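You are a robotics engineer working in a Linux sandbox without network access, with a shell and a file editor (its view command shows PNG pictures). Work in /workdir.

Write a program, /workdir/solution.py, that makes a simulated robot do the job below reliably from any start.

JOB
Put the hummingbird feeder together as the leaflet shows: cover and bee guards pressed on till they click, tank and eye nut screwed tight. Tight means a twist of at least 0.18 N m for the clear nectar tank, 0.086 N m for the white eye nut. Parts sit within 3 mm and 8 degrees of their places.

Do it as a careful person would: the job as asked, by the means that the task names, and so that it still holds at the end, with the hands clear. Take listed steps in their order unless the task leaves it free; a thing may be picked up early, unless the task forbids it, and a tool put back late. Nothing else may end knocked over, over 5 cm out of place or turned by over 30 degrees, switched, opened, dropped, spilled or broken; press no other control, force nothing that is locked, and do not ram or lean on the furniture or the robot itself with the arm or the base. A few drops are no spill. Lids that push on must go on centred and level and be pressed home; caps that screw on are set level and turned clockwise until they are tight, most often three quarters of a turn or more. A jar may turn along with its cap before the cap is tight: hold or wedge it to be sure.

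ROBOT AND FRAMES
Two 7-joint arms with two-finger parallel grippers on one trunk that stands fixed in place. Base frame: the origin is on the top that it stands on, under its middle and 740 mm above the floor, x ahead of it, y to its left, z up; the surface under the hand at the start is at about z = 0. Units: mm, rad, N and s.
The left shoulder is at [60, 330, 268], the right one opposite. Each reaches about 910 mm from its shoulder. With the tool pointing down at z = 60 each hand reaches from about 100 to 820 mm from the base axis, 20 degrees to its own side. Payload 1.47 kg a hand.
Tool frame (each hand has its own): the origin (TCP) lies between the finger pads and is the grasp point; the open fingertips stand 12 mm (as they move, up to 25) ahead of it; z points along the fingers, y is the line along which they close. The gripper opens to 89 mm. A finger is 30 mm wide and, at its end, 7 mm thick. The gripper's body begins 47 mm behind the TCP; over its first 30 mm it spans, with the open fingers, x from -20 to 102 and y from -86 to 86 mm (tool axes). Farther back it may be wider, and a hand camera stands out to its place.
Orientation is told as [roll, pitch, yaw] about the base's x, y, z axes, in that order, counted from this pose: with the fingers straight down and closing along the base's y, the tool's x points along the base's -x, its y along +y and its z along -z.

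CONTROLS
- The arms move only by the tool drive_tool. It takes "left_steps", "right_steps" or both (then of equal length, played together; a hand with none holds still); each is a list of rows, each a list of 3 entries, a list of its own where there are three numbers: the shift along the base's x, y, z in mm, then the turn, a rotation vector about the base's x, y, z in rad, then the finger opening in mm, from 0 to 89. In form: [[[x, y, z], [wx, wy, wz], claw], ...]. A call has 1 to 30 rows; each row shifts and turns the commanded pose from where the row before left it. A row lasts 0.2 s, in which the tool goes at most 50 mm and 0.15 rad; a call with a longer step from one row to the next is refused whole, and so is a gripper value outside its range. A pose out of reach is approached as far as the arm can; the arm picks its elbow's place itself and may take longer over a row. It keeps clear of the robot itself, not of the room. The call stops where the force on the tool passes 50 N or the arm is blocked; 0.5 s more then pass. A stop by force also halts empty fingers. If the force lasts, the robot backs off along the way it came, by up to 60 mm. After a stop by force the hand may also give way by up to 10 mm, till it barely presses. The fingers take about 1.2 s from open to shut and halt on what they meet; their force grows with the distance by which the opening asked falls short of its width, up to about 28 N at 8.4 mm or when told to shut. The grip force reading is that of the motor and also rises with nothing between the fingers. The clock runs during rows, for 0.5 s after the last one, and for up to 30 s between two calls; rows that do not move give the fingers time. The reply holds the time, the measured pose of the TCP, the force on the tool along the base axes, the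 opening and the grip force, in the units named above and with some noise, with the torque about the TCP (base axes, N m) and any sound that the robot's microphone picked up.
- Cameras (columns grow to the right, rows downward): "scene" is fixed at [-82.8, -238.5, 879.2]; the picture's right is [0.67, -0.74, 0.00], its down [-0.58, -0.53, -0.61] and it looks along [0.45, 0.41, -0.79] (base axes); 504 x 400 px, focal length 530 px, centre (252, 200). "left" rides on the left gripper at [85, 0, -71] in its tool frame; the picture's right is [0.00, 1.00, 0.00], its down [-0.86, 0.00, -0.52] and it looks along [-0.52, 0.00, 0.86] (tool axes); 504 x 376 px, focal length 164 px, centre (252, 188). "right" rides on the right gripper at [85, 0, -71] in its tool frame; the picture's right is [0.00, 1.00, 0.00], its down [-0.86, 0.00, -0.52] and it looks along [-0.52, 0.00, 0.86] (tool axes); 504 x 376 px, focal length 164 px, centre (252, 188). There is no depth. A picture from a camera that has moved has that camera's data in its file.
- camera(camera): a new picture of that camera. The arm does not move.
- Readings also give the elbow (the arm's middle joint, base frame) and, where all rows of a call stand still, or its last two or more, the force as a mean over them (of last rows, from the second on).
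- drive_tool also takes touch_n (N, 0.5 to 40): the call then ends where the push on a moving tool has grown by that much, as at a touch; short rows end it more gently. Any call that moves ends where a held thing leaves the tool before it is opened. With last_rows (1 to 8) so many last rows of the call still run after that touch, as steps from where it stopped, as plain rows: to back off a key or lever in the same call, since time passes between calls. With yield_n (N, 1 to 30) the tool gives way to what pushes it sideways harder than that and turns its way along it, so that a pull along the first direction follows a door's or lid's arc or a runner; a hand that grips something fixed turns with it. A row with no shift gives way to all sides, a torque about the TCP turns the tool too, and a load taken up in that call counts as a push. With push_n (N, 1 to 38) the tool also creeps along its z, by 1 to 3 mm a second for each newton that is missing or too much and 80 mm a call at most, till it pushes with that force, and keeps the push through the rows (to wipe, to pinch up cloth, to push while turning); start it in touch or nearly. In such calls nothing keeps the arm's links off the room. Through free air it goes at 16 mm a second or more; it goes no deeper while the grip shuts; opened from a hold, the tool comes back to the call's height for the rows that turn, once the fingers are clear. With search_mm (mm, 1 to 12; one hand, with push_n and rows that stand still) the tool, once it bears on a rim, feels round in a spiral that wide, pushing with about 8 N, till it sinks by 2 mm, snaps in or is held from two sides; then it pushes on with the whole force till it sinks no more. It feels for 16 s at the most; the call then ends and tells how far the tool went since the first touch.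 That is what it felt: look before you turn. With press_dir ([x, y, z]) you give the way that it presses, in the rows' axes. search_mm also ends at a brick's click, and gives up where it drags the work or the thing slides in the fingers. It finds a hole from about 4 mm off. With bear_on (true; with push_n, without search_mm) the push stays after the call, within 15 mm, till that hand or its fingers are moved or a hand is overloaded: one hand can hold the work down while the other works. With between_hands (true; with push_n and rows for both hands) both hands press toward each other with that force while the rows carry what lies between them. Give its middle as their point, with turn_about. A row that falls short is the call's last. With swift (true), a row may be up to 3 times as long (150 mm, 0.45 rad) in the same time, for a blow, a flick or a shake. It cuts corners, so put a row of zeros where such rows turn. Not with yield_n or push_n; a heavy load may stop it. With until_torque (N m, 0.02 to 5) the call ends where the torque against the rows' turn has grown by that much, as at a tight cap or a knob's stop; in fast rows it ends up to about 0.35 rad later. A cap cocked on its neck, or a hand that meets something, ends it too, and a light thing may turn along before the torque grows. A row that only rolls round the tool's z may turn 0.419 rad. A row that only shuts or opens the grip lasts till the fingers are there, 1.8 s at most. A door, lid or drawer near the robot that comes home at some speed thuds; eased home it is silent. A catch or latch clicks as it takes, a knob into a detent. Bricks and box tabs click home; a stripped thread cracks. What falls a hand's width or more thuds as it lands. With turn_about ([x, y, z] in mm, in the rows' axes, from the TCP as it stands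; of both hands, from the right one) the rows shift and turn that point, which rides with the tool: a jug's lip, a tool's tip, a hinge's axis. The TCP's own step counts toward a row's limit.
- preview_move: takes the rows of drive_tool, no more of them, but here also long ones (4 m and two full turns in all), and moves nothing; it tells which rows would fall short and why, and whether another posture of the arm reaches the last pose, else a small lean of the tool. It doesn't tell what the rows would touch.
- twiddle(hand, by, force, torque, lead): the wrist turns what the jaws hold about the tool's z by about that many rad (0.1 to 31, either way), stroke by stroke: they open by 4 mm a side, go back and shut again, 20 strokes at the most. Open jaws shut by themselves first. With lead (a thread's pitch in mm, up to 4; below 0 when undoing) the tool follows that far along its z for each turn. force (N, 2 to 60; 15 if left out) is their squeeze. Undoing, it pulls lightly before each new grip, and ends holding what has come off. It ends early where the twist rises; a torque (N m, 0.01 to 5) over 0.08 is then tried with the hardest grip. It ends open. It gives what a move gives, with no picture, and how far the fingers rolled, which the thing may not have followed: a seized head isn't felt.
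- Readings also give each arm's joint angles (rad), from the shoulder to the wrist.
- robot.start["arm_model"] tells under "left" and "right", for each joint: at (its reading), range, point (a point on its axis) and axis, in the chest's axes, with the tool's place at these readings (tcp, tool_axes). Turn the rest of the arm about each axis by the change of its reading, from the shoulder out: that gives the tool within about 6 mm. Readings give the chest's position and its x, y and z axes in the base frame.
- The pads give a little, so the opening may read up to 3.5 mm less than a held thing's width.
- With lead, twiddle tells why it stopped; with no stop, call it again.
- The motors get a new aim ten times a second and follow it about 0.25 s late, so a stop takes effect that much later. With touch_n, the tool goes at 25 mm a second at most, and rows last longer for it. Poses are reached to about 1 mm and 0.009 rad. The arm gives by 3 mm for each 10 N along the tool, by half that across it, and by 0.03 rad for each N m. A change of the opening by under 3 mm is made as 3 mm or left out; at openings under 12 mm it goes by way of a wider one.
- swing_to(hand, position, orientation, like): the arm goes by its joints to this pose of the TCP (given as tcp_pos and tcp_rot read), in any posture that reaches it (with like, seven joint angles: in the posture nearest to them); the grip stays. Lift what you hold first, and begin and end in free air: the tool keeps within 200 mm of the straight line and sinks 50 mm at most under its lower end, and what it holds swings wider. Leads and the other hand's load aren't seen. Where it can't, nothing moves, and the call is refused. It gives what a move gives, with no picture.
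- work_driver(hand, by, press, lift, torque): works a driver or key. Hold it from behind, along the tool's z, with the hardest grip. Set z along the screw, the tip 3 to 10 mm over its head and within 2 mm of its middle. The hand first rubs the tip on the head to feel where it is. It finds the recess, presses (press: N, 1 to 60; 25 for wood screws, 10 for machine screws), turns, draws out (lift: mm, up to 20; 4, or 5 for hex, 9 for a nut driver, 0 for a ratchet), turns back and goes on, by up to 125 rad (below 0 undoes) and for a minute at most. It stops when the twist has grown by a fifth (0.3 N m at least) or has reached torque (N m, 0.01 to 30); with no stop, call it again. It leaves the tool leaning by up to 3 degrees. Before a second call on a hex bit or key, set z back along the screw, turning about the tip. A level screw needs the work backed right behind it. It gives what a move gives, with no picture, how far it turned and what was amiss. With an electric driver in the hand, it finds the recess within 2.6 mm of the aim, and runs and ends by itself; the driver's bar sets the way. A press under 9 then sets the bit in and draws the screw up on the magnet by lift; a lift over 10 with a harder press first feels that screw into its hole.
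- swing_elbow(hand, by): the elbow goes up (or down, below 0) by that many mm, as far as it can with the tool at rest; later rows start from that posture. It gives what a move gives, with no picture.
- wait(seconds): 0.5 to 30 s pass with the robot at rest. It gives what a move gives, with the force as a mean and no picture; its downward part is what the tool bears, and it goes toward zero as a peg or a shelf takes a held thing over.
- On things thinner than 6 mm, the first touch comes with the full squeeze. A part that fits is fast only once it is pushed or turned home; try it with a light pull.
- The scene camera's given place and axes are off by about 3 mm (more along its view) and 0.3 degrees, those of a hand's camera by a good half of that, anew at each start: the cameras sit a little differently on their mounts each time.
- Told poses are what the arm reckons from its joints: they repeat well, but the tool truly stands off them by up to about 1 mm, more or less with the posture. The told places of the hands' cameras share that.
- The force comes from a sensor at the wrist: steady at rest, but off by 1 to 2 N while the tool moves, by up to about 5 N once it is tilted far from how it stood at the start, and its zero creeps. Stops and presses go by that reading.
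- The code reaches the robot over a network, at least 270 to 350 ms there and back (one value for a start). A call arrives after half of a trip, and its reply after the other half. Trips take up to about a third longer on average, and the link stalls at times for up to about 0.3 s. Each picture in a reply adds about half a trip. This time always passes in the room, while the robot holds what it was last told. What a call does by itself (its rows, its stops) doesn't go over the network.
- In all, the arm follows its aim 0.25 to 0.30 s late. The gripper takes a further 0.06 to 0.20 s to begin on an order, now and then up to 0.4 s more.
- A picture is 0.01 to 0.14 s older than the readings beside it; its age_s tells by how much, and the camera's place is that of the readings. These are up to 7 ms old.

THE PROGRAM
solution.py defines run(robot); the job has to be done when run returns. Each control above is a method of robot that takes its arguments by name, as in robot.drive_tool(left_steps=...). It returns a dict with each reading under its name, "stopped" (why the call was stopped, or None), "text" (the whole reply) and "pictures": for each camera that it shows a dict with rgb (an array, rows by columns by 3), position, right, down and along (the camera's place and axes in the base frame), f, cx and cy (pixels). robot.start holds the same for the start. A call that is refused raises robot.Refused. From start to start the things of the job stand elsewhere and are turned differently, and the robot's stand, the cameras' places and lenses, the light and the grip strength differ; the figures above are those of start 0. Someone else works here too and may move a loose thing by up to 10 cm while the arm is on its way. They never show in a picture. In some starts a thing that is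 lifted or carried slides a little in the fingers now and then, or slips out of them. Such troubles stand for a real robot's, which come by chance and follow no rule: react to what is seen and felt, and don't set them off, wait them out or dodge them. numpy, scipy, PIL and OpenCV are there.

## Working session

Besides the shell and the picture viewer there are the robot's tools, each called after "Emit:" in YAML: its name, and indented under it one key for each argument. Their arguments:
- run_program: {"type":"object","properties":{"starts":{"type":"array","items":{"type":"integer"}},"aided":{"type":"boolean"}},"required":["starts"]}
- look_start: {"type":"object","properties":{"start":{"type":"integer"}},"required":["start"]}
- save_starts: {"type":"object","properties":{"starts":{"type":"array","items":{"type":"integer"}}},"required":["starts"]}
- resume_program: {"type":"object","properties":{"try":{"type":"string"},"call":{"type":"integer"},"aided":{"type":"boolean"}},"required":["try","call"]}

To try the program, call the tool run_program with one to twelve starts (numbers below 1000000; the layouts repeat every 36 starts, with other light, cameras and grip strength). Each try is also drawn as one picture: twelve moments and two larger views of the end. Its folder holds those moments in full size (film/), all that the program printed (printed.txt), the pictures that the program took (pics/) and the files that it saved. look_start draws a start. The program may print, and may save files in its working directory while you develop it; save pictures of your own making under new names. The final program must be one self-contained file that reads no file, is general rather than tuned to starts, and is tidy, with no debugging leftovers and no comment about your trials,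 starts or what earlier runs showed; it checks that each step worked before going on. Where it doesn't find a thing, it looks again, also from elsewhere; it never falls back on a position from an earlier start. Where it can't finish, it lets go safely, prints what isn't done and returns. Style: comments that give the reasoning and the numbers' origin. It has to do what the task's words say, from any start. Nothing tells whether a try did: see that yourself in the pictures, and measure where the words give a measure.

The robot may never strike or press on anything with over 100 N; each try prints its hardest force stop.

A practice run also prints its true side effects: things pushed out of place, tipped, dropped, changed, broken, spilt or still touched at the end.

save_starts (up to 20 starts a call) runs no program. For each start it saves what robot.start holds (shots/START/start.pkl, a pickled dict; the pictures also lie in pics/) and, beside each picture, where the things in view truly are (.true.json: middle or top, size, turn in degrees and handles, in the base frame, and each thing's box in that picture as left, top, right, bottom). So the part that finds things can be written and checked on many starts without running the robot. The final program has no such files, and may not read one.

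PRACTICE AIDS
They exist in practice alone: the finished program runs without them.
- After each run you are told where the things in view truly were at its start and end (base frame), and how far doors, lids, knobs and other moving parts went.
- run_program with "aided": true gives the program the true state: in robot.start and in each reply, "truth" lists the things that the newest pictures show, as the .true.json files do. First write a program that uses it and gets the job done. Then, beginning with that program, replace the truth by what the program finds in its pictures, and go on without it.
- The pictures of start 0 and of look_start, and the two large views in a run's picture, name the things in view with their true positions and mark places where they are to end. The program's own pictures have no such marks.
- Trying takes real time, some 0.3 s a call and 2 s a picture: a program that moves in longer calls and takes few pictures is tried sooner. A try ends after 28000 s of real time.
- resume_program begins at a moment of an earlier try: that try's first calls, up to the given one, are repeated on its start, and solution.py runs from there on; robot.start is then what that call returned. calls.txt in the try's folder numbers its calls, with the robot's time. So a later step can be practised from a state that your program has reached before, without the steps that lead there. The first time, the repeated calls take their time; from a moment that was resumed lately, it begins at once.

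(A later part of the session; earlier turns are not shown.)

```bash
cd /workdir && sed -n 640,1130p solution.py
```

```text
# For each colour, a mix of red, green and blue that is high on it and low on all else nearby.
CONTRAST = {"red": (1, -1, 0), "green": (-1, 1, 0), "yellow": (0, 1, -1), "white": (0, 0, 1),
            "wood": (1.5, 0, -0.5), "paper": (1, 0, -1)}
GRID = 4        # px: what hides the table is worked out on a grid this coarse
SQUARE = np.ones((2, 2), np.uint8)


def ramp(x, zero_at, one_at):
    return np.clip((x - zero_at) / (one_at - zero_at), 0, 1)


def sample(image, uv, mode=cv2.INTER_LINEAR):
    """The image at the pixel positions uv (rows, columns, 2); 0 outside it."""
    uv = np.clip(uv, -1e4, 1e4).astype(np.float32)
    return cv2.remap(image, uv[..., 0], uv[..., 1], mode)


class Table:
    """The table's top: a rectangle with corners low and high in the level frame X."""

    def __init__(self, X, low, high):
        self.X, self.low, self.high = X, low, high

    def inside(self, points):
        """How far the points lie inside its edge."""
        xy = apply(inv(self.X), points)[..., :2]
        return np.minimum(xy - self.low, self.high - xy).min(-1)


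class Picture:
    """A picture with the place of its camera. mount: the error of a hand camera's seat (shift
    and turn, tool axes), shared by all its pictures so that a calibration reaches them all."""

    def __init__(self, shot, robot_shapes, tool=None, opening=89.0, mount=None):
        self.rgb = np.asarray(shot["rgb"], np.float32)
        self.size = np.array(self.rgb.shape[1::-1])
        self.f, self.centre = shot["f"], np.array([shot["cx"], shot["cy"]]) - 0.5
        axes = np.array([shot["right"], shot["down"], shot["along"]], float).T
        self.told = pose(shot["position"], Rotation.from_matrix(axes).as_matrix())
        self.tool, self.mount, self.robot_shapes = tool, mount, robot_shapes
        self.own = []       # the hand in front of its own camera
        if tool is not None:
            boxes = np.r_[finger_boxes(opening), HAND_BOXES[:3]]
            self.own = [(Mesh([box(*b) for b in boxes]), tool)]
        self.table, self.cache = None, {}
        self.place()

    def place(self):
        self.eye, self.axes = self.told[:3, 3], self.told[:3, :3]
        if self.tool is not None:
            R = self.tool[:3, :3]
            self.eye, self.axes = self.eye + R @ self.mount[:3], rot(R @ self.mount[3:]) @ self.axes

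    def in_hand(self):
        """The same picture with the tool's frame for the base frame."""
        twin, back = copy.copy(self), inv(self.tool)
        twin.eye, twin.axes = apply(back, self.eye), back[:3, :3] @ self.axes
        twin.own = [(self.own[0][0], np.eye(4))]
        return twin

    def project(self, points):
        q = (points - self.eye) @ self.axes
        return q[..., :2] / np.maximum(q[..., 2:], 1e-3) * self.f + self.centre

    def rays(self, uv):
        flat = (np.asarray(uv, float) - self.centre) / self.f
        return np.concatenate([flat, np.ones_like(flat[..., :1])], -1) @ self.axes.T

    def on_plane(self, uv, z):
        rays = self.rays(uv)
        return self.eye + rays * (z - self.eye[2]) / np.minimum(rays[..., 2:], -1e-6)

    def contains(self, uv, border=3):
        return ((uv > border) & (uv < self.size - 1 - border)).all(-1)

    def depth(self, mesh, X, rays):
        return mesh.depth(apply(inv(X), self.eye), rays @ X[:3, :3])

    def kept(self, key, make):
        if key not in self.cache:
            self.cache[key] = make()
        return self.cache[key]

    def contrast(self, colour):
        mix = CONTRAST.get(colour, (1 / 3, 1 / 3, 1 / 3))
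        return self.kept(("contrast", colour), lambda: self.rgb @ np.array(mix, np.float32))

    def open_view(self, leaflet=None):
        """1 where the picture looks down past the robot (and the leaflet), else 0."""
        def make():
            u, v = np.meshgrid(*(np.arange(GRID / 2, n, GRID) for n in self.size))
            rays = self.rays(np.stack([u, v], -1)).reshape(-1, 3)
            rays /= np.linalg.norm(rays, axis=1)[:, None]
            hidden = rays[:, 2] > -0.2
            for mesh, X in self.own + ([] if leaflet is None else [(LEAFLET.mesh, leaflet)]):
                hidden |= np.isfinite(self.depth(mesh, X, rays))
            for *centre, radius in self.robot_shapes:
                ball = centre - self.eye
                if norm(ball) > radius + 15:
                    along, touch = rays @ ball, math.sqrt(ball @ ball - radius ** 2)
                    meets = along - np.sqrt(np.maximum(along ** 2 - touch ** 2, 0))
                    hidden |= (along > touch) & (self.eye[2] + meets * rays[:, 2] > 0)
            hidden = cv2.dilate(hidden.reshape(u.shape).astype(np.uint8), np.ones((3, 3), np.uint8))
            return 1 - cv2.resize(hidden, tuple(map(int, self.size)),
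                                  interpolation=cv2.INTER_NEAREST).astype(np.float32)
        return self.kept(("open", None if leaflet is None else leaflet.tobytes()), make)

    def tones(self):
        """log(red / green), log(green / blue) and log(blue), each less that of the grey table,
        which takes out the camera's exposure and colour cast. The last is scaled up where the
        picture is so bright that white can't rise as far over the table as it usually does."""
        def make():
            rgb = cv2.GaussianBlur(self.rgb, (0, 0), 0.6) + 6
            some = rgb[::3, ::3]
            grey = ((some.min(2) > 0.75 * some.max(2)) & (some.max(2) < 215)
                    & (self.open_view()[::3, ::3] > 0))
            if self.table is not None:      # other tables stand near by, and some are greyish too
                uv = np.stack(np.meshgrid(*(np.arange(0, n, 3) for n in self.size)), -1)
                ours = grey & (self.table.inside(self.on_plane(uv, 0)) > 0)
                grey = ours if ours.sum() > 200 else grey
            table = np.median(some[grey], 0) if grey.sum() > 200 else np.full(3, 100, np.float32)
            r, g, b = cv2.split(np.log(rgb / table))
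            return r - g, g - b, b * max(1.0, 0.55 / math.log(261 / table[2]))
        return self.kept("tones", make)

    def share(self, colour):
        """How far each pixel has that colour, 0 to 1. The bounds lie between the tones measured
        on the things: white (0, 0.05, 0.8), wood (0.1, 0.26, 0.4), yellow (0.2, 1.0, -0.8), green
        (-0.55, 0.45, -0.6), red (over 1, about 0) and the table (0, 0, -0.3 to 0.2)."""
        def make():
            a, b, light = self.tones()
            if colour == "red":
                return ramp(a, 0.5, 0.85) * ramp(b, 0.65, 0.45)
            if colour == "green":
                return ramp(a, -0.12, -0.26) * ramp(b, 0.0, 0.12)
            if colour == "yellow":
                return ramp(b, 0.4, 0.65) * ramp(a, 0.6, 0.45) * ramp(a, -0.12, 0.0)
            if colour == "white":
                return (ramp(light, 0.22, 0.45) * ramp(np.abs(a), 0.25, 0.15)
                        * ramp(a + b, 0.25, 0.16))
            if colour == "wood":        # in a bright picture its top is burnt out to white
                return np.maximum(ramp(self.rgb[..., 1], 235, 250), ramp(a + b, 0.14, 0.24)
                                  * ramp(a, 0.6, 0.45) * ramp(a, -0.1, -0.04) * ramp(b, 0.7, 0.5))
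            if colour == "paper":
                return (ramp(a + b, 0.1, 0.18) * ramp(a, 0.5, 0.35) * ramp(a, 0.0, 0.04)
                        * ramp(b, 0.45, 0.35))
            return ramp(np.abs(a), 0.16, 0.1) * ramp(np.abs(b), 0.18, 0.12) * ramp(light, 0.5, 0.35)
        return self.kept(("share", colour), make)

    def silhouette(self, things, grow):
        """1 where the things' outlines, grown by so many px, cover the picture."""
        mask = np.zeros(self.rgb.shape[:2], np.uint8)
        for thing in things:
            for solid in thing.kind.solids:
                points = apply(thing.X, solid.reshape(-1, 3))
                if ((points - self.eye) @ self.axes[:, 2]).min() > 5:
                    uv = np.clip(self.project(points), -3000, 3000).round().astype(np.int32)
                    cv2.fillConvexPoly(mask, cv2.convexHull(uv), 1)
        return cv2.dilate(mask, np.ones((2 * grow + 1,) * 2, np.uint8)).astype(np.float32)


def model_edges(kind, X, picture, hiders, creases):
    """Points on the edges that the picture should show: places, pixels, outward normals in the
    picture, and which of them lie on the thing's outline."""
    mesh = kind.mesh
    front = (mesh.normals * (mesh.quads[:, 0] - apply(inv(X), picture.eye))).sum(1) < 0
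    first, second = front[mesh.sides].T
    chosen = np.nonzero((first != second) | (first & second & mesh.sharp & creases))[0]
    ends = apply(X, mesh.ends[chosen])
    uv = picture.project(ends)
    seen = picture.contains(uv, -200).all(1)
    chosen, ends, along = chosen[seen], ends[seen], (uv[:, 1] - uv[:, 0])[seen]
    if not len(chosen):
        return np.zeros((0, 3)), np.zeros((0, 2)), np.zeros((0, 2)), np.zeros(0, bool)
    length = np.linalg.norm(along, axis=1) + 1e-9
    run = np.cumsum(length)
    at = np.arange(0.5, run[-1], max(1.5, run[-1] / 600))
    k = np.searchsorted(run, at)
    t = ((run[k] - at) / length[k])[:, None]
    points = ends[k, 0] * t + ends[k, 1] * (1 - t)
    normals = along[k, ::-1] * (-1, 1) / (length[k] * np.where(first[chosen[k]], 1, -1))[:, None]
    uv, rays = picture.project(points), points - picture.eye
    keep = picture.contains(uv)
    limit = 1 - 0.4 / np.linalg.norm(rays, axis=1)
    for other_mesh, Y in [(mesh, X)] + picture.own + hiders:
        keep[keep] = picture.depth(other_mesh, Y, rays[keep]) > limit[keep]
    points, uv, normals = points[keep], uv[keep], normals[keep]
    outline = np.isinf(picture.depth(mesh, X, picture.rays(uv + 1.2 * normals)))
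    keep = outline | creases
    return points[keep], uv[keep], normals[keep], outline[keep]


def picture_edges(picture, colour, uv, normals, outline, reach):
    """How far along each normal the nearest strong edge lies (px), and how much it counts.

    On the outline the thing's colour must fall off outward; inside, any step in brightness does."""
    steps = np.arange(-reach - 0.75, reach + 0.8, 0.25)
    line = uv[:, None] + normals[:, None] * steps[None, :, None]
    tint, light = (sample(picture.contrast(c), line, cv2.INTER_CUBIC) for c in (colour, None))
    fall = np.where(outline[:, None], tint[:, :-6] - tint[:, 6:],
                    np.abs(light[:, :-6] - light[:, 6:]))
    steps = steps[3:-3]
    peak = np.zeros(fall.shape, bool)
    peak[:, 1:-1] = (fall[:, 1:-1] >= fall[:, :-2]) & (fall[:, 1:-1] > fall[:, 2:])
    nearness = np.exp(-0.5 * (steps / np.where(outline, reach, 1.2)[:, None]) ** 2)
    j = np.clip(np.argmax(fall * peak * nearness, 1), 1, len(steps) - 2)
    row = np.arange(len(j))
    y0, y1, y2 = fall[row, j - 1], fall[row, j] * peak[row, j], fall[row, j + 1]
    offset = steps[j] + 0.25 * np.clip(0.5 * (y0 - y2) / np.minimum(y0 - 2 * y1 + y2, -1e-6), -1, 1)
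    usual = max(float(np.median(y1[outline])) if outline.any() else 0.0, 10.0)
    return offset, np.where(outline, ramp(y1, max(3.0, 0.15 * usual), usual), ramp(y1, 8, 30))


MOUNT_SPREAD = np.array([2, 2, 2, 0.004, 0.004, 0.004])     # of a hand camera's seat, as told


def fit(kind, X, pictures, spread=(20, 20, 20, 0.5, 0.5, 0.5), reaches=(5, 3, 2, 1.5), axes=None,
        others=(), mount=None):
    """Moves pose X till the model's edges lie on the pictures' edges (Gauss-Newton).

    spread: how far the middle and the turn may be expected to differ from X, along the given
    axes (else the base's). reaches: px searched in each round. With a mount, the camera's seat
    is fitted too. Gives the pose and the share of the outline that was found where expected."""
    start, bias, found = X, 0.0, 0.0
    frame = np.kron(np.eye(2), np.eye(3) if axes is None else axes)
    prior = frame @ np.diag(1 / np.square(np.asarray(spread, float))) @ frame.T
    middle = apply(X, kind.middle)
    hiders = [(t.kind.mesh, t.X) for t in others
              if norm((t.middle - middle)[:2]) < t.kind.radius + kind.radius + 40]
    for reach in reaches:
        terms = []
        for picture in pictures:
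            points, uv, normals, outline = model_edges(kind, X, picture, hiders,
                                                       kind.creases and reach <= 2)
            if outline.sum() >= 8:
                offset, weight = picture_edges(picture, kind.colour, uv, normals, outline, reach)
                terms.append((picture, apply(inv(X), points), uv + normals * offset[:, None],
                              normals, outline, weight))
        if not terms:
            return X, 0.0
        for _ in range(3):
            # The unknowns: the pose (6), how much blur swells the outline (1), the mount (6).
            middle = apply(X, kind.middle)
            H, g = np.zeros((13, 13)), np.zeros(13)
            H[:6, :6], H[6, 6], H[7:, 7:] = prior, 1 / 0.15 ** 2, np.diag(MOUNT_SPREAD ** -2.0)
            g[:6] = prior @ np.r_[middle - apply(start, kind.middle),
                                  rotvec(X[:3, :3] @ start[:3, :3].T)]
            g[6] = H[6, 6] * bias
            if mount is not None:
                g[7:] = H[7:, 7:] @ mount
            hits = []
            for picture, local, edge, normals, outline, weight in terms:
                points = apply(X, local)
                q = (points - picture.eye) @ picture.axes
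                miss = ((picture.project(points) - edge) * normals).sum(1) + bias * outline
                slope = (np.c_[normals, -(normals * q[:, :2]).sum(1) / q[:, 2]]
                         * picture.f / q[:, 2:]) @ picture.axes.T
                J = np.c_[slope, np.cross(points - middle, slope), outline, np.zeros((len(q), 6))]
                if mount is not None:
                    R = picture.tool[:3, :3]
                    J[:, 7:] = -np.c_[slope @ R, np.cross(points - picture.eye, slope) @ R]
                # Neighbouring points err alike: a picture counts as 40 points good to 0.3 px.
                w = weight / (1 + (miss / (0.35 * reach)) ** 2) * min(1, 40 / len(q)) / 0.3 ** 2
                H += J.T @ (J * w[:, None])
                g += J.T @ (miss * w)
                hits.append(((np.abs(miss) < 1.0) & (weight > 0))[outline])
            step = -np.linalg.solve(H, g)
            X, bias = shifted(turned(X, step[3:6], middle), step[:3]), bias + step[6]
            if mount is not None:
                mount += step[7:]
                for picture in pictures:
                    picture.place()
            found = float(np.concatenate(hits).mean())
    return X, found


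def match(kind, guesses, near, reach, views):
    """Slides each guessed pose up to reach mm over the table and scores its outline against the
    pixels of its colour (overlap over union, nearby). views: (picture, mask of usable pixels).
    Gives (score, pose) at each guess's best place, the best first."""
    cell, z = kind.cell, near[2]
    slide = int(round(reach / cell))
    clouds = np.array([apply(X, kind.fine) for X in guesses])
    ring = np.ones((2 * round(max(4, 0.2 * min(kind.radius, 70)) / cell) + 1,) * 2, np.uint8)
    patch = cv2.getStructuringElement(cv2.MORPH_ELLIPSE,
                                      (2 * round(kind.glare / 2 / cell) + 1,) * 2)
    totals = np.zeros((len(guesses), 3, 2 * slide + 1, 2 * slide + 1), np.float32)
    for picture, usable in views:
        # Both the picture and the guesses are cast from the camera onto the plane at height z.
        eye = picture.eye
        scale = (eye[2] - z) / np.maximum(eye[2] - clouds[..., 2:], 0.4 * (eye[2] - z))
        cast = eye[:2] + (clouds[..., :2] - eye[:2]) * scale
        cells = np.round((cast - near[:2]) / cell).astype(int)
        half = int(np.abs(cells).max()) + len(ring) // 2 + 1
        ticks = np.arange(-half - slide, half + slide + 1) * cell
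        x, y = np.meshgrid(near[0] + ticks, near[1] + ticks)
        uv = picture.project(np.stack([x, y, np.full(x.shape, z)], -1))
        known = sample(usable, uv)
        colour = cv2.morphologyEx(sample(picture.share(kind.colour), uv) * known,
                                  cv2.MORPH_CLOSE, patch) * known
        for total, spots in zip(totals, cells + half):
            shape = np.zeros((2 * half + 1,) * 2, np.float32)
            shape[spots[:, 1], spots[:, 0]] = 1
            shape = cv2.erode(cv2.dilate(shape, SQUARE, anchor=(0, 0)), SQUARE, anchor=(1, 1))
            pairs = (colour, shape), (known, shape), (colour, cv2.dilate(shape, ring) - shape)
            total += np.array([cv2.matchTemplate(*p, cv2.TM_CCORR) for p in pairs]) / shape.sum()
    both, seen, beside = totals.transpose(1, 0, 2, 3)
    # Of an outline that is mostly hidden, the hidden part counts against it.
    scores = both / (np.maximum(seen, 0.6 * len(views)) + beside)
    out = []
    for X, score in zip(guesses, scores):
        j, i = np.unravel_index(score.argmax(), score.shape)
        out.append((float(score[j, i]), shifted(X, np.array([i - slide, j - slide, 0]) * cell)))
    return sorted(out, key=lambda pair: -pair[0])


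def shading_error(kind, X, picture):
    """How far the brightness of its middle is from what pose X foretells. Against its rim, the
    middle has about 0.85, but only 0.13 where the camera looks into the bore."""
    core, rim = (kind.middle + size * (kind.fine - kind.middle) for size in (0.35, 0.8))
    eye = apply(inv(X), picture.eye)
    underside = eye + (core - eye) * eye[2] / (eye[2] - core[:, 2:])
    in_bore = (eye[2] < 0) & (np.linalg.norm(underside[:, :2], axis=1) < kind.bore)
    core, rim = (sample(picture.contrast(None), picture.project(apply(X, points))[None])
                 for points in (core, rim))
    return abs(core.mean() / max(np.percentile(rim, 80), 1) - 0.85 + 0.72 * in_bore.mean())


def guesses_for(kind, near, lies=None):
    """Its poses at that place, for each way of lying and in yaw steps that move its ends little."""
    out = []
    for d in kind.lies if lies is None else lies:
        fold = kind.fold if abs(d[2]) > 0.999 else 1
        count = math.ceil((24 if kind.radius < 40 else 60) / fold) if fold else 1
        out += [kind.lying(d, 2 * PI * k / (count * max(fold, 1)), near) for k in range(count)]
    return out


def find_leaflet(pictures):
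    """The pose at which the most paper is seen on the leaflet's face, with none beside it and the
    table before it; None where there is no such pose."""
    y, s = (a.ravel() for a in np.meshgrid(np.linspace(-195, 195, 9), np.linspace(12, 286, 7)))
    face = apply(LEAFLET_FACE, np.c_[0 * y, y, s])
    s = np.linspace(20, 280, 5)
    round_it = apply(LEAFLET_FACE, np.r_[np.c_[0 * s, 0 * s - 235, s], np.c_[0 * s, 0 * s + 235, s],
                                         np.c_[0 * s, s * 1.4 - 210, 0 * s + 325]])
    before = np.c_[np.full(9, -25.0), np.linspace(-195, 195, 9), np.zeros(9)]
    maps = []
    for p in pictures:
        paper, seen = np.maximum(p.share("paper"), 0.4 * p.share("red")), p.open_view()
        maps.append([cv2.blur(m * seen, (5, 5)) for m in
                     (paper - 0.4, -paper, 1.5 * (p.share("table") - 0.6))])

    def scores(places, yaw):
        total = 0
        for picture, three in zip(pictures, maps):
            for points, image in zip((face, round_it, before), three):
                world = places[:, None] + points @ rot(EZ * yaw).T
                total = total + sample(image, picture.project(world)).sum(1)
        return total

    def best(centre, span, step, yaws):
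        x, y = (a.ravel() for a in np.meshgrid(*[np.arange(-span, span + 1, step)] * 2))
        places = centre + np.c_[x, y, 0 * x]
        table = np.array([scores(places, yaw) for yaw in yaws])
        i, j = np.unravel_index(table.argmax(), table.shape)
        return table[i, j], places[j], yaws[i]

    _, place, yaw = best(np.array([400.0, 0, 0]), 700, 35, np.arange(-PI, PI, 12 * DEG))
    _, place, yaw = best(place, 60, 10, yaw + np.arange(-15, 16, 3) * DEG)
    score, place, yaw = best(place, 12, 3, yaw + np.arange(-3, 4) * DEG)
    if score < 8:
        return None
    return fit(LEAFLET, pose(place, rot(EZ * yaw)), pictures, (8, 8, 0.1, 1e-3, 1e-3, 0.04),
               (8, 5, 3))[0]


# ======================================================================================
# What lies where
# ======================================================================================

ON_TABLE = (5, 5, 1.0, 0.01, 0.01, 0.3)     # how far a lying thing may be off its guessed pose
ANY_WAY = (5, 5, 5, 0.3, 0.3, 0.3)          # the same for one that is propped up on another
BELIEVED, CLEAR = 0.3, 0.5                  # ratings: it is there; its pose is beyond doubt
CLOSE = 280.0                               # a camera this near tells how a small part lies
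TABLE_MIDDLE = np.array([350.0, 0, 0])      # of what the two arms reach
PROBES = np.array([(1, 0, 0), (-1, 0, 0), (0, 1, 0), (0, -1, 0), (0, 0, 0.5)])
ALL_WAYS = [unit(d) for d in itertools.product((-1, 0, 1), repeat=3) if any(d)]


class Chart:
    """A square of the table from above; each place is taken mostly from the nearest picture."""

    def __init__(self, pictures, leaflet, centre, half, cell, z=10.0):
        self.pictures, self.cell = pictures, cell
        ticks = np.arange(-half, half, cell)
        x, y = np.meshgrid(centre[0] + ticks, centre[1] + ticks)
        self.places = np.stack([x, y, np.full(x.shape, z)], -1)
        self.pixels = [p.project(self.places).astype(np.float32) for p in pictures]
        self.weights = [sample(p.open_view(leaflet), uv)
                        * (500 / np.linalg.norm(self.places - p.eye, axis=-1)) ** 4
                        for p, uv in zip(pictures, self.pixels)]

    def of(self, image):
        """The chart of image(picture). Where no picture is within about a metre it fades to 0."""
        layers = zip(self.pictures, self.pixels, self.weights)
        return (sum(sample(image(p), uv) * weight for p, uv, weight in layers)
                / np.maximum(sum(self.weights), 0.1))

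    def patches(self, mask):
        """The connected patches of a mask, each as the places that it covers."""
        count, labels = cv2.connectedComponents(mask.astype(np.uint8))
        places, labels = self.places[labels > 0], labels[labels > 0]
        return [places[labels == k] for k in range(1, count)]


class Scene:
    """The things on the table, kept up to date from the pictures."""

    def __init__(self):
        self.things, self.leaflet = [], None
        self.table = None
        self.hints = []             # (colour, place) of patches that no thing accounts for

    def loose(self, kind):
        return [t for t in self.things if t.kind is kind and t.seat is None]

    def missing(self):
        have = [t.kind for t in self.things]
        have += [BASIN, COVER] * have.count(BOWL)
        return [kind for kind in KINDS if have.count(kind) < kind.count]

    def chart_table(self, pictures):
        """The leaflet stands square on the table. From the place before it, the table goes on in
        each direction till there is a row with hardly any grey in it."""
        X = pose(TABLE_MIDDLE) if self.leaflet is None else self.leaflet @ pose((-250, 0, 0))
        for _ in range(2):      # the second time the pictures know which grey is the table's
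            chart = Chart(pictures, self.leaflet, X[:3, 3], 1200, 10.0)
            grey = chart.of(lambda p: p.share("table")) > 0.6
            xy = apply(inv(X), chart.places)[..., :2]
            # Parts and the arms' feet can cover two thirds of a short row, and half of a long one.
            low, high = np.array([-350.0, -250]), np.array([450.0, 250])
            for k, least in ((1, 0.15), (0, 0.33)):
                band = (xy[..., 1 - k] > low[1 - k]) & (xy[..., 1 - k] < high[1 - k])
                rows = np.round(xy[..., k][band] / 12).astype(int) + 150
                share = np.bincount(rows, grey[band], 301) / (np.bincount(rows, None, 301) + 1)
                bare = np.nonzero(share < least)[0] - 150
                low[k], high[k] = 12 * (bare[bare < 0].max() + 1), 12 * (bare[bare >= 0].min() - 1)
            self.table = Table(X, low, high)
            for picture in pictures:
                picture.table = self.table
                picture.cache = {key: v for key, v in picture.cache.items() if key[0] == "open"}

    def on_table(self, place, margin):
        """Whether a place is that far from the table's edge and from the leaflet."""
        if self.table.inside(place) < margin:
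            return False
        if self.leaflet is not None:
            x, y, _ = apply(inv(self.leaflet), place)
            if x > 15 - margin and abs(y) < 205 + margin:
                return False
        return True

    def views(self, points, pictures, others):
        """The nearest pictures in which most of the points are in plain sight."""
        out, middle = [], points.mean(0)
        for picture in sorted(pictures, key=lambda p: norm(p.eye - middle)):
            distance = norm(picture.eye - middle)
            if len(out) == 3 or (len(out) == 2 and distance > 1.5 * norm(out[0].eye - middle)):
                break
            seen = sample(picture.open_view(self.leaflet), picture.project(points)[None])[0] > 0.5
            for t in others:
                off_line = segment_distances(picture.eye, middle, t.middle[None])[0]
                if t.middle[2] > middle[2] + 15 and off_line < t.kind.radius:
                    seen &= picture.depth(t.kind.mesh, t.X, points - picture.eye) > 0.9
            if seen.mean() > 0.5:
                out.append(picture)
        return out

    def masks(self, kind, near, pictures, others):
        """Each picture with the pixels that show neither the robot nor another known thing."""
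        out = []
        for picture in pictures:
            mask = picture.open_view(self.leaflet)
            for t in others:
                if norm(t.middle - near) < t.kind.radius + kind.radius + 60:
                    shown = 1 if t.kind.colour == kind.colour else picture.share(t.kind.colour)
                    mask = mask * (1 - picture.silhouette([t], 0) * shown)
            out.append((picture, mask))
        return out
```

```bash
cd /workdir && sed -n 1130,1620p solution.py
```

```text
        return out

    def overlap(self, thing, pictures, reach):
        """How well a known thing's outline lies on its colour, within reach of its place."""
        others = [t for t in self.things if t is not thing]
        masks = self.masks(thing.kind, thing.middle, pictures, others)
        return match(thing.kind, [thing.X], thing.middle, reach, masks)[0][0]

    def rate(self, kind, X, pictures, others, spread=ON_TABLE):
        """Fits a pose and rates it, 0 to 1, by its overlap with its colour and the edges found."""
        X, found = fit(kind, X, pictures, spread, (3, 2, 1.5), others=others)
        thing = Thing(kind, X)
        masks = self.masks(kind, thing.middle, pictures, others)
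        overlap = match(kind, [X], thing.middle, 0, masks)[0][0]
        thing.rating = found * overlap
        thing.range = min(norm(p.eye - thing.middle) for p in pictures)
        low = apply(X, kind.hull)[:, 2].min()
        if abs(low) < 4:        # heights are seen less exactly than that; it lies on the table
            thing.X = shifted(X, -low * EZ)
        if low > 2.5 and spread is ON_TABLE:        # it can hardly float, so it may lie otherwise
            thing.rating -= 0.05
        if kind.bore:       # its outline is much the same either way up, and it is seldom upturned
            errors = np.array([shading_error(kind, X, picture) for picture in pictures])
            thing.rating -= 0.4 * np.maximum(errors - 0.2, 0).mean() + 0.1 * (X[2, 2] < -0.5)
        return thing

    def best_of(self, kind, guesses, near, reach, pictures, others, spread=ON_TABLE):
        """Fits the best matching guess for each way of lying, and the next best others that
        differ from those; gives their ratings."""
        ranked = match(kind, guesses, near, reach, self.masks(kind, near, pictures, others))
        good = [X for score, X in ranked if score >= max(0.25, 0.8 * ranked[0][0])]
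        tried = list({kind.lie_of(X)[0]: X for X in good[::-1]}.values())
        for X in good:
            if len(tried) < 4 and all(kind.turn_between(X, Y) > 0.4 for Y in tried):
                tried.append(X)
        return [self.rate(kind, X, pictures, others, spread) for X in tried]

    def identify(self, kind, near, reach, pictures, others):
        """The thing of that kind that explains the pictures best within reach of a point."""
        guesses = guesses_for(kind, near)
        near = apply(guesses[-1], kind.middle)
        views = self.views(near + 0.5 * kind.radius * PROBES, pictures, others)
        if not views:
            return None
        found = self.best_of(kind, guesses, near, reach, views, others)
        if (kind.radius < 35 and len(views) > 1 and norm(views[0].eye - near) < CLOSE
                and all(t.rating < CLEAR for t in found)):
            found += self.propped_up(kind, near, reach, views, others)
        # From afar, where they can't be told apart, the usual way of lying is the likelier.
        return max(found, default=None,
                   key=lambda t: t.rating + 0.1 * (t.range > CLOSE and kind.lie_of(t.X)[0] == 0))

    def standing_tank(self, near, pictures):
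        """A standing tank is so tall that its patch on the chart lies far from its foot, which is
        where charts at several heights agree. It stands on the table, or 5 mm up in the block."""
        charts = [Chart(pictures, self.leaflet, near, 200, 4.0, z) for z in (40, 75, 110)]
        white = np.min([chart.of(lambda p: p.share("white")) for chart in charts], 0)
        x, y, _ = charts[0].places.reshape(-1, 3)[cv2.blur(white, (9, 9)).argmax()]
        X = pose((x, y, 3))
        near = apply(X, TANK.middle)
        views = self.views(near + 0.5 * TANK.radius * PROBES, pictures, self.things)
        spread = (5, 5, 3, 0.02, 0.02, 0.01)
        return self.best_of(TANK, [X], near, 20, views, self.things, spread) if views else []

    def stand_tank(self):
        """Its foot is hard to see, so the height of a standing tank is taken from what it is on."""
        for tank in self.loose(TANK):
            if tank.X[2, 2] > 0.99 and tank.X[2, 3] < 10:
                held = any(norm((t.middle - tank.middle)[:2]) < 20 for t in self.loose(BLOCK))
                tank.X = shifted(tank.X, (5 * held - tank.X[2, 3]) * EZ)

    def propped_up(self, kind, near, reach, views, others):
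        """Tries all ways of lying, at the height where the views' patches of colour coincide."""
        best, masks = (0.0, near), self.masks(kind, near, views, others)
        images = [p.share(kind.colour) * mask for p, mask in masks]
        for z in np.arange(6, 60, 3.0):
            chart = Chart(views, self.leaflet, near, kind.radius + 15, 1.5, z)
            both = np.min([sample(image, uv) for image, uv in zip(images, chart.pixels)], 0)
            if both.sum() > best[0]:
                best = (both.sum(), np.tensordot(both, chart.places, 2) / both.sum())
        if best[0] < 20:
            return []
        guesses = [shifted(X, best[1] - apply(X, kind.middle))
                   for X in guesses_for(kind, near, kind.lies + ALL_WAYS)]
        found = self.best_of(kind, guesses, best[1], min(reach, 10), views, others, ANY_WAY)
        for thing in found:
            thing.rating -= 0.05        # more freedom fits a little better in any case
        return found

    def confirm(self, thing, pictures, anew=False):
        """Measures a known thing again where the pictures allow; forgets one that is gone."""
        kind, others = thing.kind, [t for t in self.things if t is not thing]
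        views = self.views(thing.middle + 0.5 * kind.radius * PROBES, pictures, others)
        if not views:
            return
        distance = norm(views[0].eye - thing.middle)
        if not anew and (len(views) < 2 or distance > 0.8 * thing.range):
            if distance > 450 or self.overlap(thing, views, 3) > 0.25:
                return
        lying = kind.lie_of(thing.X)[1] < 0.1
        found = [self.rate(kind, thing.X, views, others, ON_TABLE if lying else ANY_WAY)]
        if anew or thing.range > CLOSE or found[0].rating < max(CLEAR, 0.85 * thing.rating):
            found.append(self.identify(kind, thing.middle, 10, views, others))
        best = max((t for t in found if t is not None), key=lambda t: t.rating)
        if best.rating < BELIEVED:
            self.things.remove(thing)
        else:
            thing.X, thing.rating, thing.range = best.X, best.rating, best.range

    def seeds(self, colour, chart):
        """(Middle, radius) of the patches of a colour that no known thing accounts for."""
        known = [t for t in self.things if t.kind.colour == colour or "wood" == colour
                 or (t.kind.colour, colour) == ("wood", "white")]
        mask = chart.of(lambda p: p.share(colour) * (1 - p.silhouette(known, 2))) > 0.35
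        mask = cv2.morphologyEx(mask.astype(np.uint8), cv2.MORPH_CLOSE, np.ones((3, 3), np.uint8))
        least = 0.3 * min(kind.radius for kind in KINDS if kind.colour == colour)
        seeds = [(patch.mean(0), chart.cell * math.sqrt(len(patch) / PI))
                 for patch in chart.patches(mask)]
        return [(near, size) for near, size in seeds
                if least < size < 130 and self.on_table(near, 12)]

    def search(self, colour, chart):
        """Adds the things that the patches of one colour show; gives how many."""
        found, before = [], len(self.things)
        for near, size in self.seeds(colour, chart):
            self.hints.append((colour, near))
            found += [self.identify(kind, near, 6 + size, chart.pictures, self.things)
                      for kind in KINDS
                      if kind.colour == colour and 0.2 * kind.radius < size < 2 * kind.radius + 3]
            if colour in ("white", "wood") and size > 12 and TANK in self.missing():
                found += self.standing_tank(near, chart.pictures)
        # Parts in the feeder are no loose ones, even where it has turned unseen.
        seated = [t for t in self.things if t.seat is not None]
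        found = [t for t in found
                 if t is not None and sum(s.kind is t.kind for s in seated) < t.kind.count
                 and all(norm((s.middle - t.middle)[:2]) > 15 for s in seated if s.kind is t.kind)]

        def belief(thing):      # one too many of a kind needs better proof
            return thing.rating - 0.2 * (thing.kind not in self.missing())

        while found and belief(max(found, key=belief)) > BELIEVED:
            best = max(found, key=belief)
            self.things.append(best)
            found = [t for t in found if norm((t.middle - best.middle)[:2])
                     > 0.5 * (t.kind.radius + best.kind.radius)]
        return len(self.things) - before

    def update(self, pictures, centre, half, target=None):
        """Checks the loose things round a place against the pictures and looks for new ones."""
        for thing in sorted(self.things, key=lambda t: t is not target):
            if (thing.seat is None and thing.kind is not BOWL
                    and norm((thing.middle - centre)[:2]) < half + thing.kind.radius):
                self.confirm(thing, pictures, thing is target)
        chart = Chart(pictures, self.leaflet, centre, half, 1.5 if half < 300 else 3.0)
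        for _ in range(3):      # things that touch make one patch and come to light in turn
            self.hints = []
            colours = "wood", "red", "white", "green", "yellow"
            if not sum(self.search(colour, chart) for colour in colours):
                break
        for kind in KINDS:      # where there are too many, the barely believed ones are false
            doubtful = sorted(self.loose(kind), key=lambda t: t.rating)
            for thing in doubtful[:max(0, sum(t.kind is kind for t in self.things) - kind.count)]:
                if thing.rating < BELIEVED + 0.1 and not thing.moved:
                    self.things.remove(thing)
        self.stand_tank()


# ======================================================================================
# The robot's controls
# ======================================================================================

ROW_MM, ROW_RAD, ROWS = 48.0, 0.145, 30      # just under drive_tool's limits


class Rig:
    """Sends calls to the robot and keeps the newest readings."""

    def __init__(self, robot):
        self.robot, self.reply = robot, dict(robot.start)
        self.arms = {hand: Arm(robot.start, hand) for hand in HANDS}
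        self.mounts = {hand: np.zeros(6) for hand in HANDS}
        self.asked = {hand: float(robot.start[hand + "_opening"]) for hand in HANDS}
        self.sounds = []

    def call(self, control, **arguments):
        self.reply.update(getattr(self.robot, control)(**arguments))
        self.sounds += re.findall(r"heard: (.*)", self.reply["text"])
        return self.reply

    def read(self, hand, name):
        return np.array(self.reply[hand + "_" + name], float)

    def tool(self, hand):
        return pose(self.read(hand, "tcp_pos"),
                    Rotation.from_euler("xyz", self.read(hand, "tcp_rot")).as_matrix() @ DOWN)

    def joints(self, hand):
        return self.read(hand, "joint angles")

    def opening(self, hand):
        return float(self.read(hand, "opening"))

    def shapes(self, hand=None):
        """The robot as balls, without the hand that looks."""
        return np.concatenate(
            [MAST] + [with_cables(arm.balls(self.joints(h)))[(LINK_OF < 5) | (h != hand)]
                      for h, arm in self.arms.items()])

    def picture(self, hand, shot=None):
        shot = shot or self.call("camera", camera=hand)["pictures"][hand]
        return Picture(shot, self.shapes(hand), self.tool(hand), self.opening(hand),
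                       self.mounts[hand])

    def rows(self, hand, poses, mm=ROW_MM, rad=ROW_RAD, start=None):
        """The rows that lead through the poses, from start or else from the measured pose."""
        out, at = [], self.tool(hand) if start is None else start
        for T in poses:
            shift, turn = T[:3, 3] - at[:3, 3], rotvec(T[:3, :3] @ at[:3, :3].T)
            n = max(1, math.ceil(norm(shift) / mm), math.ceil(norm(turn) / rad))
            out += [[(shift / n).tolist(), (turn / n).tolist(), self.asked[hand]]] * n
            at = T
        return out

    def slide(self, hand, by, count):
        return [[(np.asarray(by, float) / count).tolist(), [0, 0, 0], self.asked[hand]]
                for _ in range(count)]

    def still(self, hand, count):
        return self.slide(hand, (0, 0, 0), count)

    def in_reach(self, hand, rows):
        try:
            return "fall short" not in self.call("preview_move", **{hand + "_steps": rows})["text"]
        except self.robot.Refused:
            return False

    def play(self, hand, rows, **options):
        """Runs rows; gives the reason if they were stopped."""
        for first in range(0, len(rows), ROWS):
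            stopped = self.call("drive_tool", **{hand + "_steps": rows[first:first + ROWS]},
                                **options)["stopped"]
            if stopped:
                return stopped
        return None

    def drive(self, hand, poses, mm=ROW_MM, rad=ROW_RAD, **options):
        return self.play(hand, self.rows(hand, poses, mm, rad), **options)

    def stand(self, hand, count, **options):
        return self.play(hand, self.still(hand, count), **options)

    def fingers(self, hand, opening):
        self.asked[hand] = float(np.clip(opening, 0, 89))
        self.stand(hand, 1)

    def settle_at(self, hand, T, within=0.45):
        """A move ends up to 1 mm off, by chance; it is repeated till it ends nearer."""
        for _ in range(4):
            at = self.tool(hand)
            off = (at - T)[:3, 3]
            if norm(off[:2]) < within and abs(off[2]) < 1.2 and norm(rotvec(inv(T) @ at)) < 0.015:
                return
            self.drive(hand, [T])

    def twist(self, hand):
        """The torque about the vertical on the resting tool: the mean of the last reading and a
        new one, each good to 0.01 N m."""
        last = self.read(hand, "ft_torque")[2]
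        return float(last + self.call("wait", seconds=0.5)[hand + "_ft_torque"][2]) / 2


# ======================================================================================
# Planning: what is in the way, how to get past it and how to take hold of a part
# ======================================================================================

FAR = 40.0          # gaps wider than this are not worked out
ROOMY = np.array([14.0, 20.0])      # the gaps that the hand and the arm keep on their way
RAILING = 240.0     # the railing and its posts stand about 260 mm behind the leaflet's foot
# The leaflet stands like a tent; this is its front and back.
TENT = Kind("leaflet", "paper", LEAFLET.solids + [box(150, 215, -210, 210, 0, 262)],
            1, (0, 0, 0), [])


class Room:
    """All that an arm, its hand and its load must keep clear of. fixed: the rest of the robot."""

    def __init__(self, arm, fixed, things, leaflet):
        self.arm, self.fixed, self.leaflet = arm, fixed, leaflet
        feet = [Thing(FOOT, pose(arm.shoulder * (1, side, 0))) for side in (1, -1)]
        self.things = list(things) + feet
        if leaflet is not None:
            self.things.append(Thing(TENT, leaflet))
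        self.middles = np.array([t.middle for t in self.things]).reshape(-1, 3)
        self.radii = np.array([t.kind.radius for t in self.things])

    def behind(self, points):
        """How far the points are from the railing."""
        if self.leaflet is None:
            return np.inf
        return RAILING - apply(inv(self.leaflet), points)[..., 0]

    def gap(self, X, boxes):
        """The distance between boxes at pose X and the things or the railing."""
        to_local = inv(X)
        gap = min(FAR, np.min(self.behind(apply(X, box_corners(boxes)))))
        near = box_distances(boxes, apply(to_local, self.middles)) < self.radii + FAR
        for k in np.nonzero(near.any(0))[0]:
            thing = self.things[k]
            cloud = apply(to_local @ thing.X, thing.kind.cloud)
            # The leaflet is measured less well than the parts, and its points lie farther apart.
            doubt = 10 * (thing.kind is TENT)
            gap = min(gap, box_distances(boxes[near[:, k]], cloud).min() - doubt)
        return float(gap)

    def hand_gap(self, T, opening, shut_to=None):
        """As gap, for the hand. Its body is known less exactly than its fingers, by 4 mm."""
        boxes = hand_boxes(opening, shut_to)
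        boxes[-len(HAND_BOXES):] += (-4, 4) * 3
        return self.gap(T, boxes) if lowest(T, boxes) > 0.5 else -np.inf

    def arm_gap(self, T, opening, load=None):
        """The narrowest gap that the arm leaves to the robot and the room when its tool is at T.
        The elbow may stand a little otherwise than planned, so things are given 15 mm more."""
        q = self.arm.posture(T)
        if q is None:
            return -np.inf
        balls = self.arm.balls(q)
        links = balls[(LINK_OF >= 2) & (LINK_OF < 5)][2:]       # the first two sit on the shoulder
        gaps = [(links[:, 2] - links[:, 3]).min() - 15,
                (self.behind(links[:, :3]) - links[:, 3]).min(),
                ball_gaps(balls, balls)[CAN_MEET].min(),
                ball_gaps(balls[(LINK_OF >= 2) & (LINK_OF <= 5)], self.fixed).min()]
        near = ball_gaps(links, np.c_[self.middles, self.radii]) < FAR + 15
        for k in np.nonzero(near.any(0))[0]:
            cloud = apply(self.things[k].X, self.things[k].kind.cloud)
            gaps.append(ball_gaps(links, np.c_[cloud, np.zeros(len(cloud))]).min() - 15)
        # The robot keeps its fingers 8 mm farther off. Low on a foot's front, FOOT is more exact.
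        body = np.r_[self.fixed, balls[LINK_OF <= 2]]
        body = body[(body[:, 2] > 100) | (body[:, 0] < 20)]
        shapes = [(T, finger_boxes(opening), 8)]
        if load is not None:
            shapes.append((T @ inv(load.G), load.kind.box, 0))
        for X, boxes, more in shapes:
            to_middles = box_distances(boxes, apply(inv(X), body[:, :3]))
            gaps.append((to_middles - body[:, 3]).min() - more)
        return float(min(gaps))

    def gaps(self, T, opening, load=None):
        """The gaps of the hand, with what it holds, and of the arm."""
        gap = self.hand_gap(T, opening)
        if load is not None:
            X = T @ inv(load.G)
            gap = min(gap, self.gap(X, load.kind.box), apply(X, load.kind.hull)[:, 2].min() + 2)
        return np.clip((gap, self.arm_gap(T, opening, load)), -10, FAR)

    def allows(self, T, opening, load=None):
        return bool((self.gaps(T, opening, load) >= ROOMY).all())


def span(a, b):
    """About how far any point of the hand goes between two polar poses (see Arm.polar)."""
    d = b - a
    return norm(d[:3] * ((a[1] + b[1]) / 2, 1, 1)) + 120 * abs(d[0] + d[3]) + 200 * norm(d[4:])


class Router:
    """Finds free ways from the tool pose start (in posture q) to goal, as lists of polar poses.
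    A straight line between those is an arc about the shoulder, so it neither crosses the arm's
    foot nor winds up the last joint."""

    def __init__(self, room, start, q, goal, opening, load):
        self.room, self.arm, self.hand = room, room.arm, (opening, load)
        self.ends = [self.arm.polar(T, q if planned is None else planned)
                     for T, planned in ((T, self.arm.posture(T)) for T in (start, goal))]
        self.at_ends = [room.gaps(T, opening, load) for T in (start, goal)]
        self.wanted = ROOMY

    def reach(self, a, b):
        """The last free pose on the line from a to b. The way's ends may lie close to things;
        from there on the gaps have to widen by 1 mm in 20."""
        length, done, step = span(a, b), 0.0, 8.0
        while done < length:
            v = a + (b - a) * min(1.0, (done + step) / length)
            least = np.min([self.wanted] + [gaps - 2 + 0.05 * span(v, end)
                                            for gaps, end in zip(self.at_ends, self.ends)], 0)
            gaps = self.room.gaps(self.arm.pose_at(*v), *self.hand)
            if (gaps < least).any():
                return a + (b - a) * done / length
            done, step = done + step, max(gaps.min(), 8.0)
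        return b

    def free(self, *way):
        return all(self.reach(a, b) is b for a, b in zip(way, way[1:]))

    def climb(self, end, z):
        """The way from one end to height z: straight up, or first back along the fingers."""
        T = self.arm.pose_at(*end)
        for by in (0, 70, 150):
            via = self.arm.polar(backed(T, by))
            via[3] = end[3] + wrap(via[3] - end[3])
            way = [end, via, np.r_[via[:2], max(z, via[2]), via[3:]]]
            if self.free(*way):
                return way
        return None

    def plain_ways(self):
        """Straight if it is near, else up, over and down, the lowest first."""
        a, b = self.ends
        if norm((b - a)[:3] * (a[1], 1, 1)) < 130 and self.free(a, b):
            yield [a, b]
        for z in max(a[2], b[2]) + np.array([0, 30, 70, 120, 180, 260]):
            first = self.climb(a, z)
            last = first and self.climb(b, z)
            if last and self.free(first[-1], last[-1]):
                yield first + last[::-1]

    def any_way(self, random):
        """Grows a tree of free lines from each end, toward random poses, till the two meet."""
        azimuths = sorted(end[0] for end in self.ends)
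        low = np.array([azimuths[0] - 0.7, 150, 50, -2.5, -0.5, -0.5])
        high = np.array([azimuths[1] + 0.7, 650, 480, 2.5, 0.5, 0.5])
        trees = [[[end]] for end in self.ends]      # each branch is the whole way from its root

        def grow(tree, aim, loose):
            branch = min(tree, key=lambda way: span(way[-1], aim))
            aim = np.where(loose, aim, branch[-1]) if not loose.all() else aim
            tip = self.reach(branch[-1], aim)
            if tip is aim or span(branch[-1], tip) > 15:
                tree.append(branch + [tip])
                return tip
            return None

        for k in range(500):
            tip = grow(trees[k % 2], random.uniform(low, high), random.random(6) < 0.6)
            if tip is not None and grow(trees[1 - k % 2], tip, np.ones(6, bool)) is tip:
                way, short = trees[0][-1] + trees[1][-1][-2::-1], [0]
                while short[-1] < len(way) - 1:     # leave out the corners that aren't needed
                    at = short[-1]
                    short.append(next((n for n in range(len(way) - 1, at + 1, -1)
                                       if self.free(way[at], way[n])), at + 1))
                return [way[n] for n in short]
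        return None

    def ways(self):
        """The ways to try, each as a list of legs and each leg as a list of tool poses."""
        def found():
            yield from itertools.islice(self.plain_ways(), 3)
            for seed, more in enumerate((0, 12, 25)):
                self.wanted = ROOMY + (0, more)
                way = self.any_way(np.random.default_rng(seed))
                if way is None:
                    return
                yield way

        for way in found():
            legs = [np.linspace(a, b, 1 + math.ceil(span(a, b) / 45))[1:]
                    for a, b in zip(way, way[1:]) if span(a, b) > 0.01]
            yield [[self.arm.pose_at(*v) for v in leg] for leg in legs or [way[-1:]]]


def lowest(T, boxes):
    return float((box_corners(boxes) @ T[2, :3]).min() + T[2, 3])


def backed(T, by):
    """The tool's pose T drawn back along its fingers."""
    return shifted(T, -by * T[:3, 2])


def open_for(width):
    """The opening that leaves 6 mm on each side of a part."""
    return min(89.0, width + 12)


class Grasps:
    """All ways to hold one kind of part: each grip, from each side in steps of 7.5 degrees, at
    several places on the pads. G is the tool's pose in the part's frame."""

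    made = {}

    @classmethod
    def of(cls, kind):
        if kind not in cls.made:
            cls.made[kind] = cls(kind)
        return cls.made[kind]

    def __init__(self, kind):
        self.kind, self.checked = kind, {}
        rows = []
        ways = itertools.product(kind.grips, (1, -1), np.arange(48) * PI / 24)
        for (middle, axis, width, reach, cost), sign, angle in ways:
```

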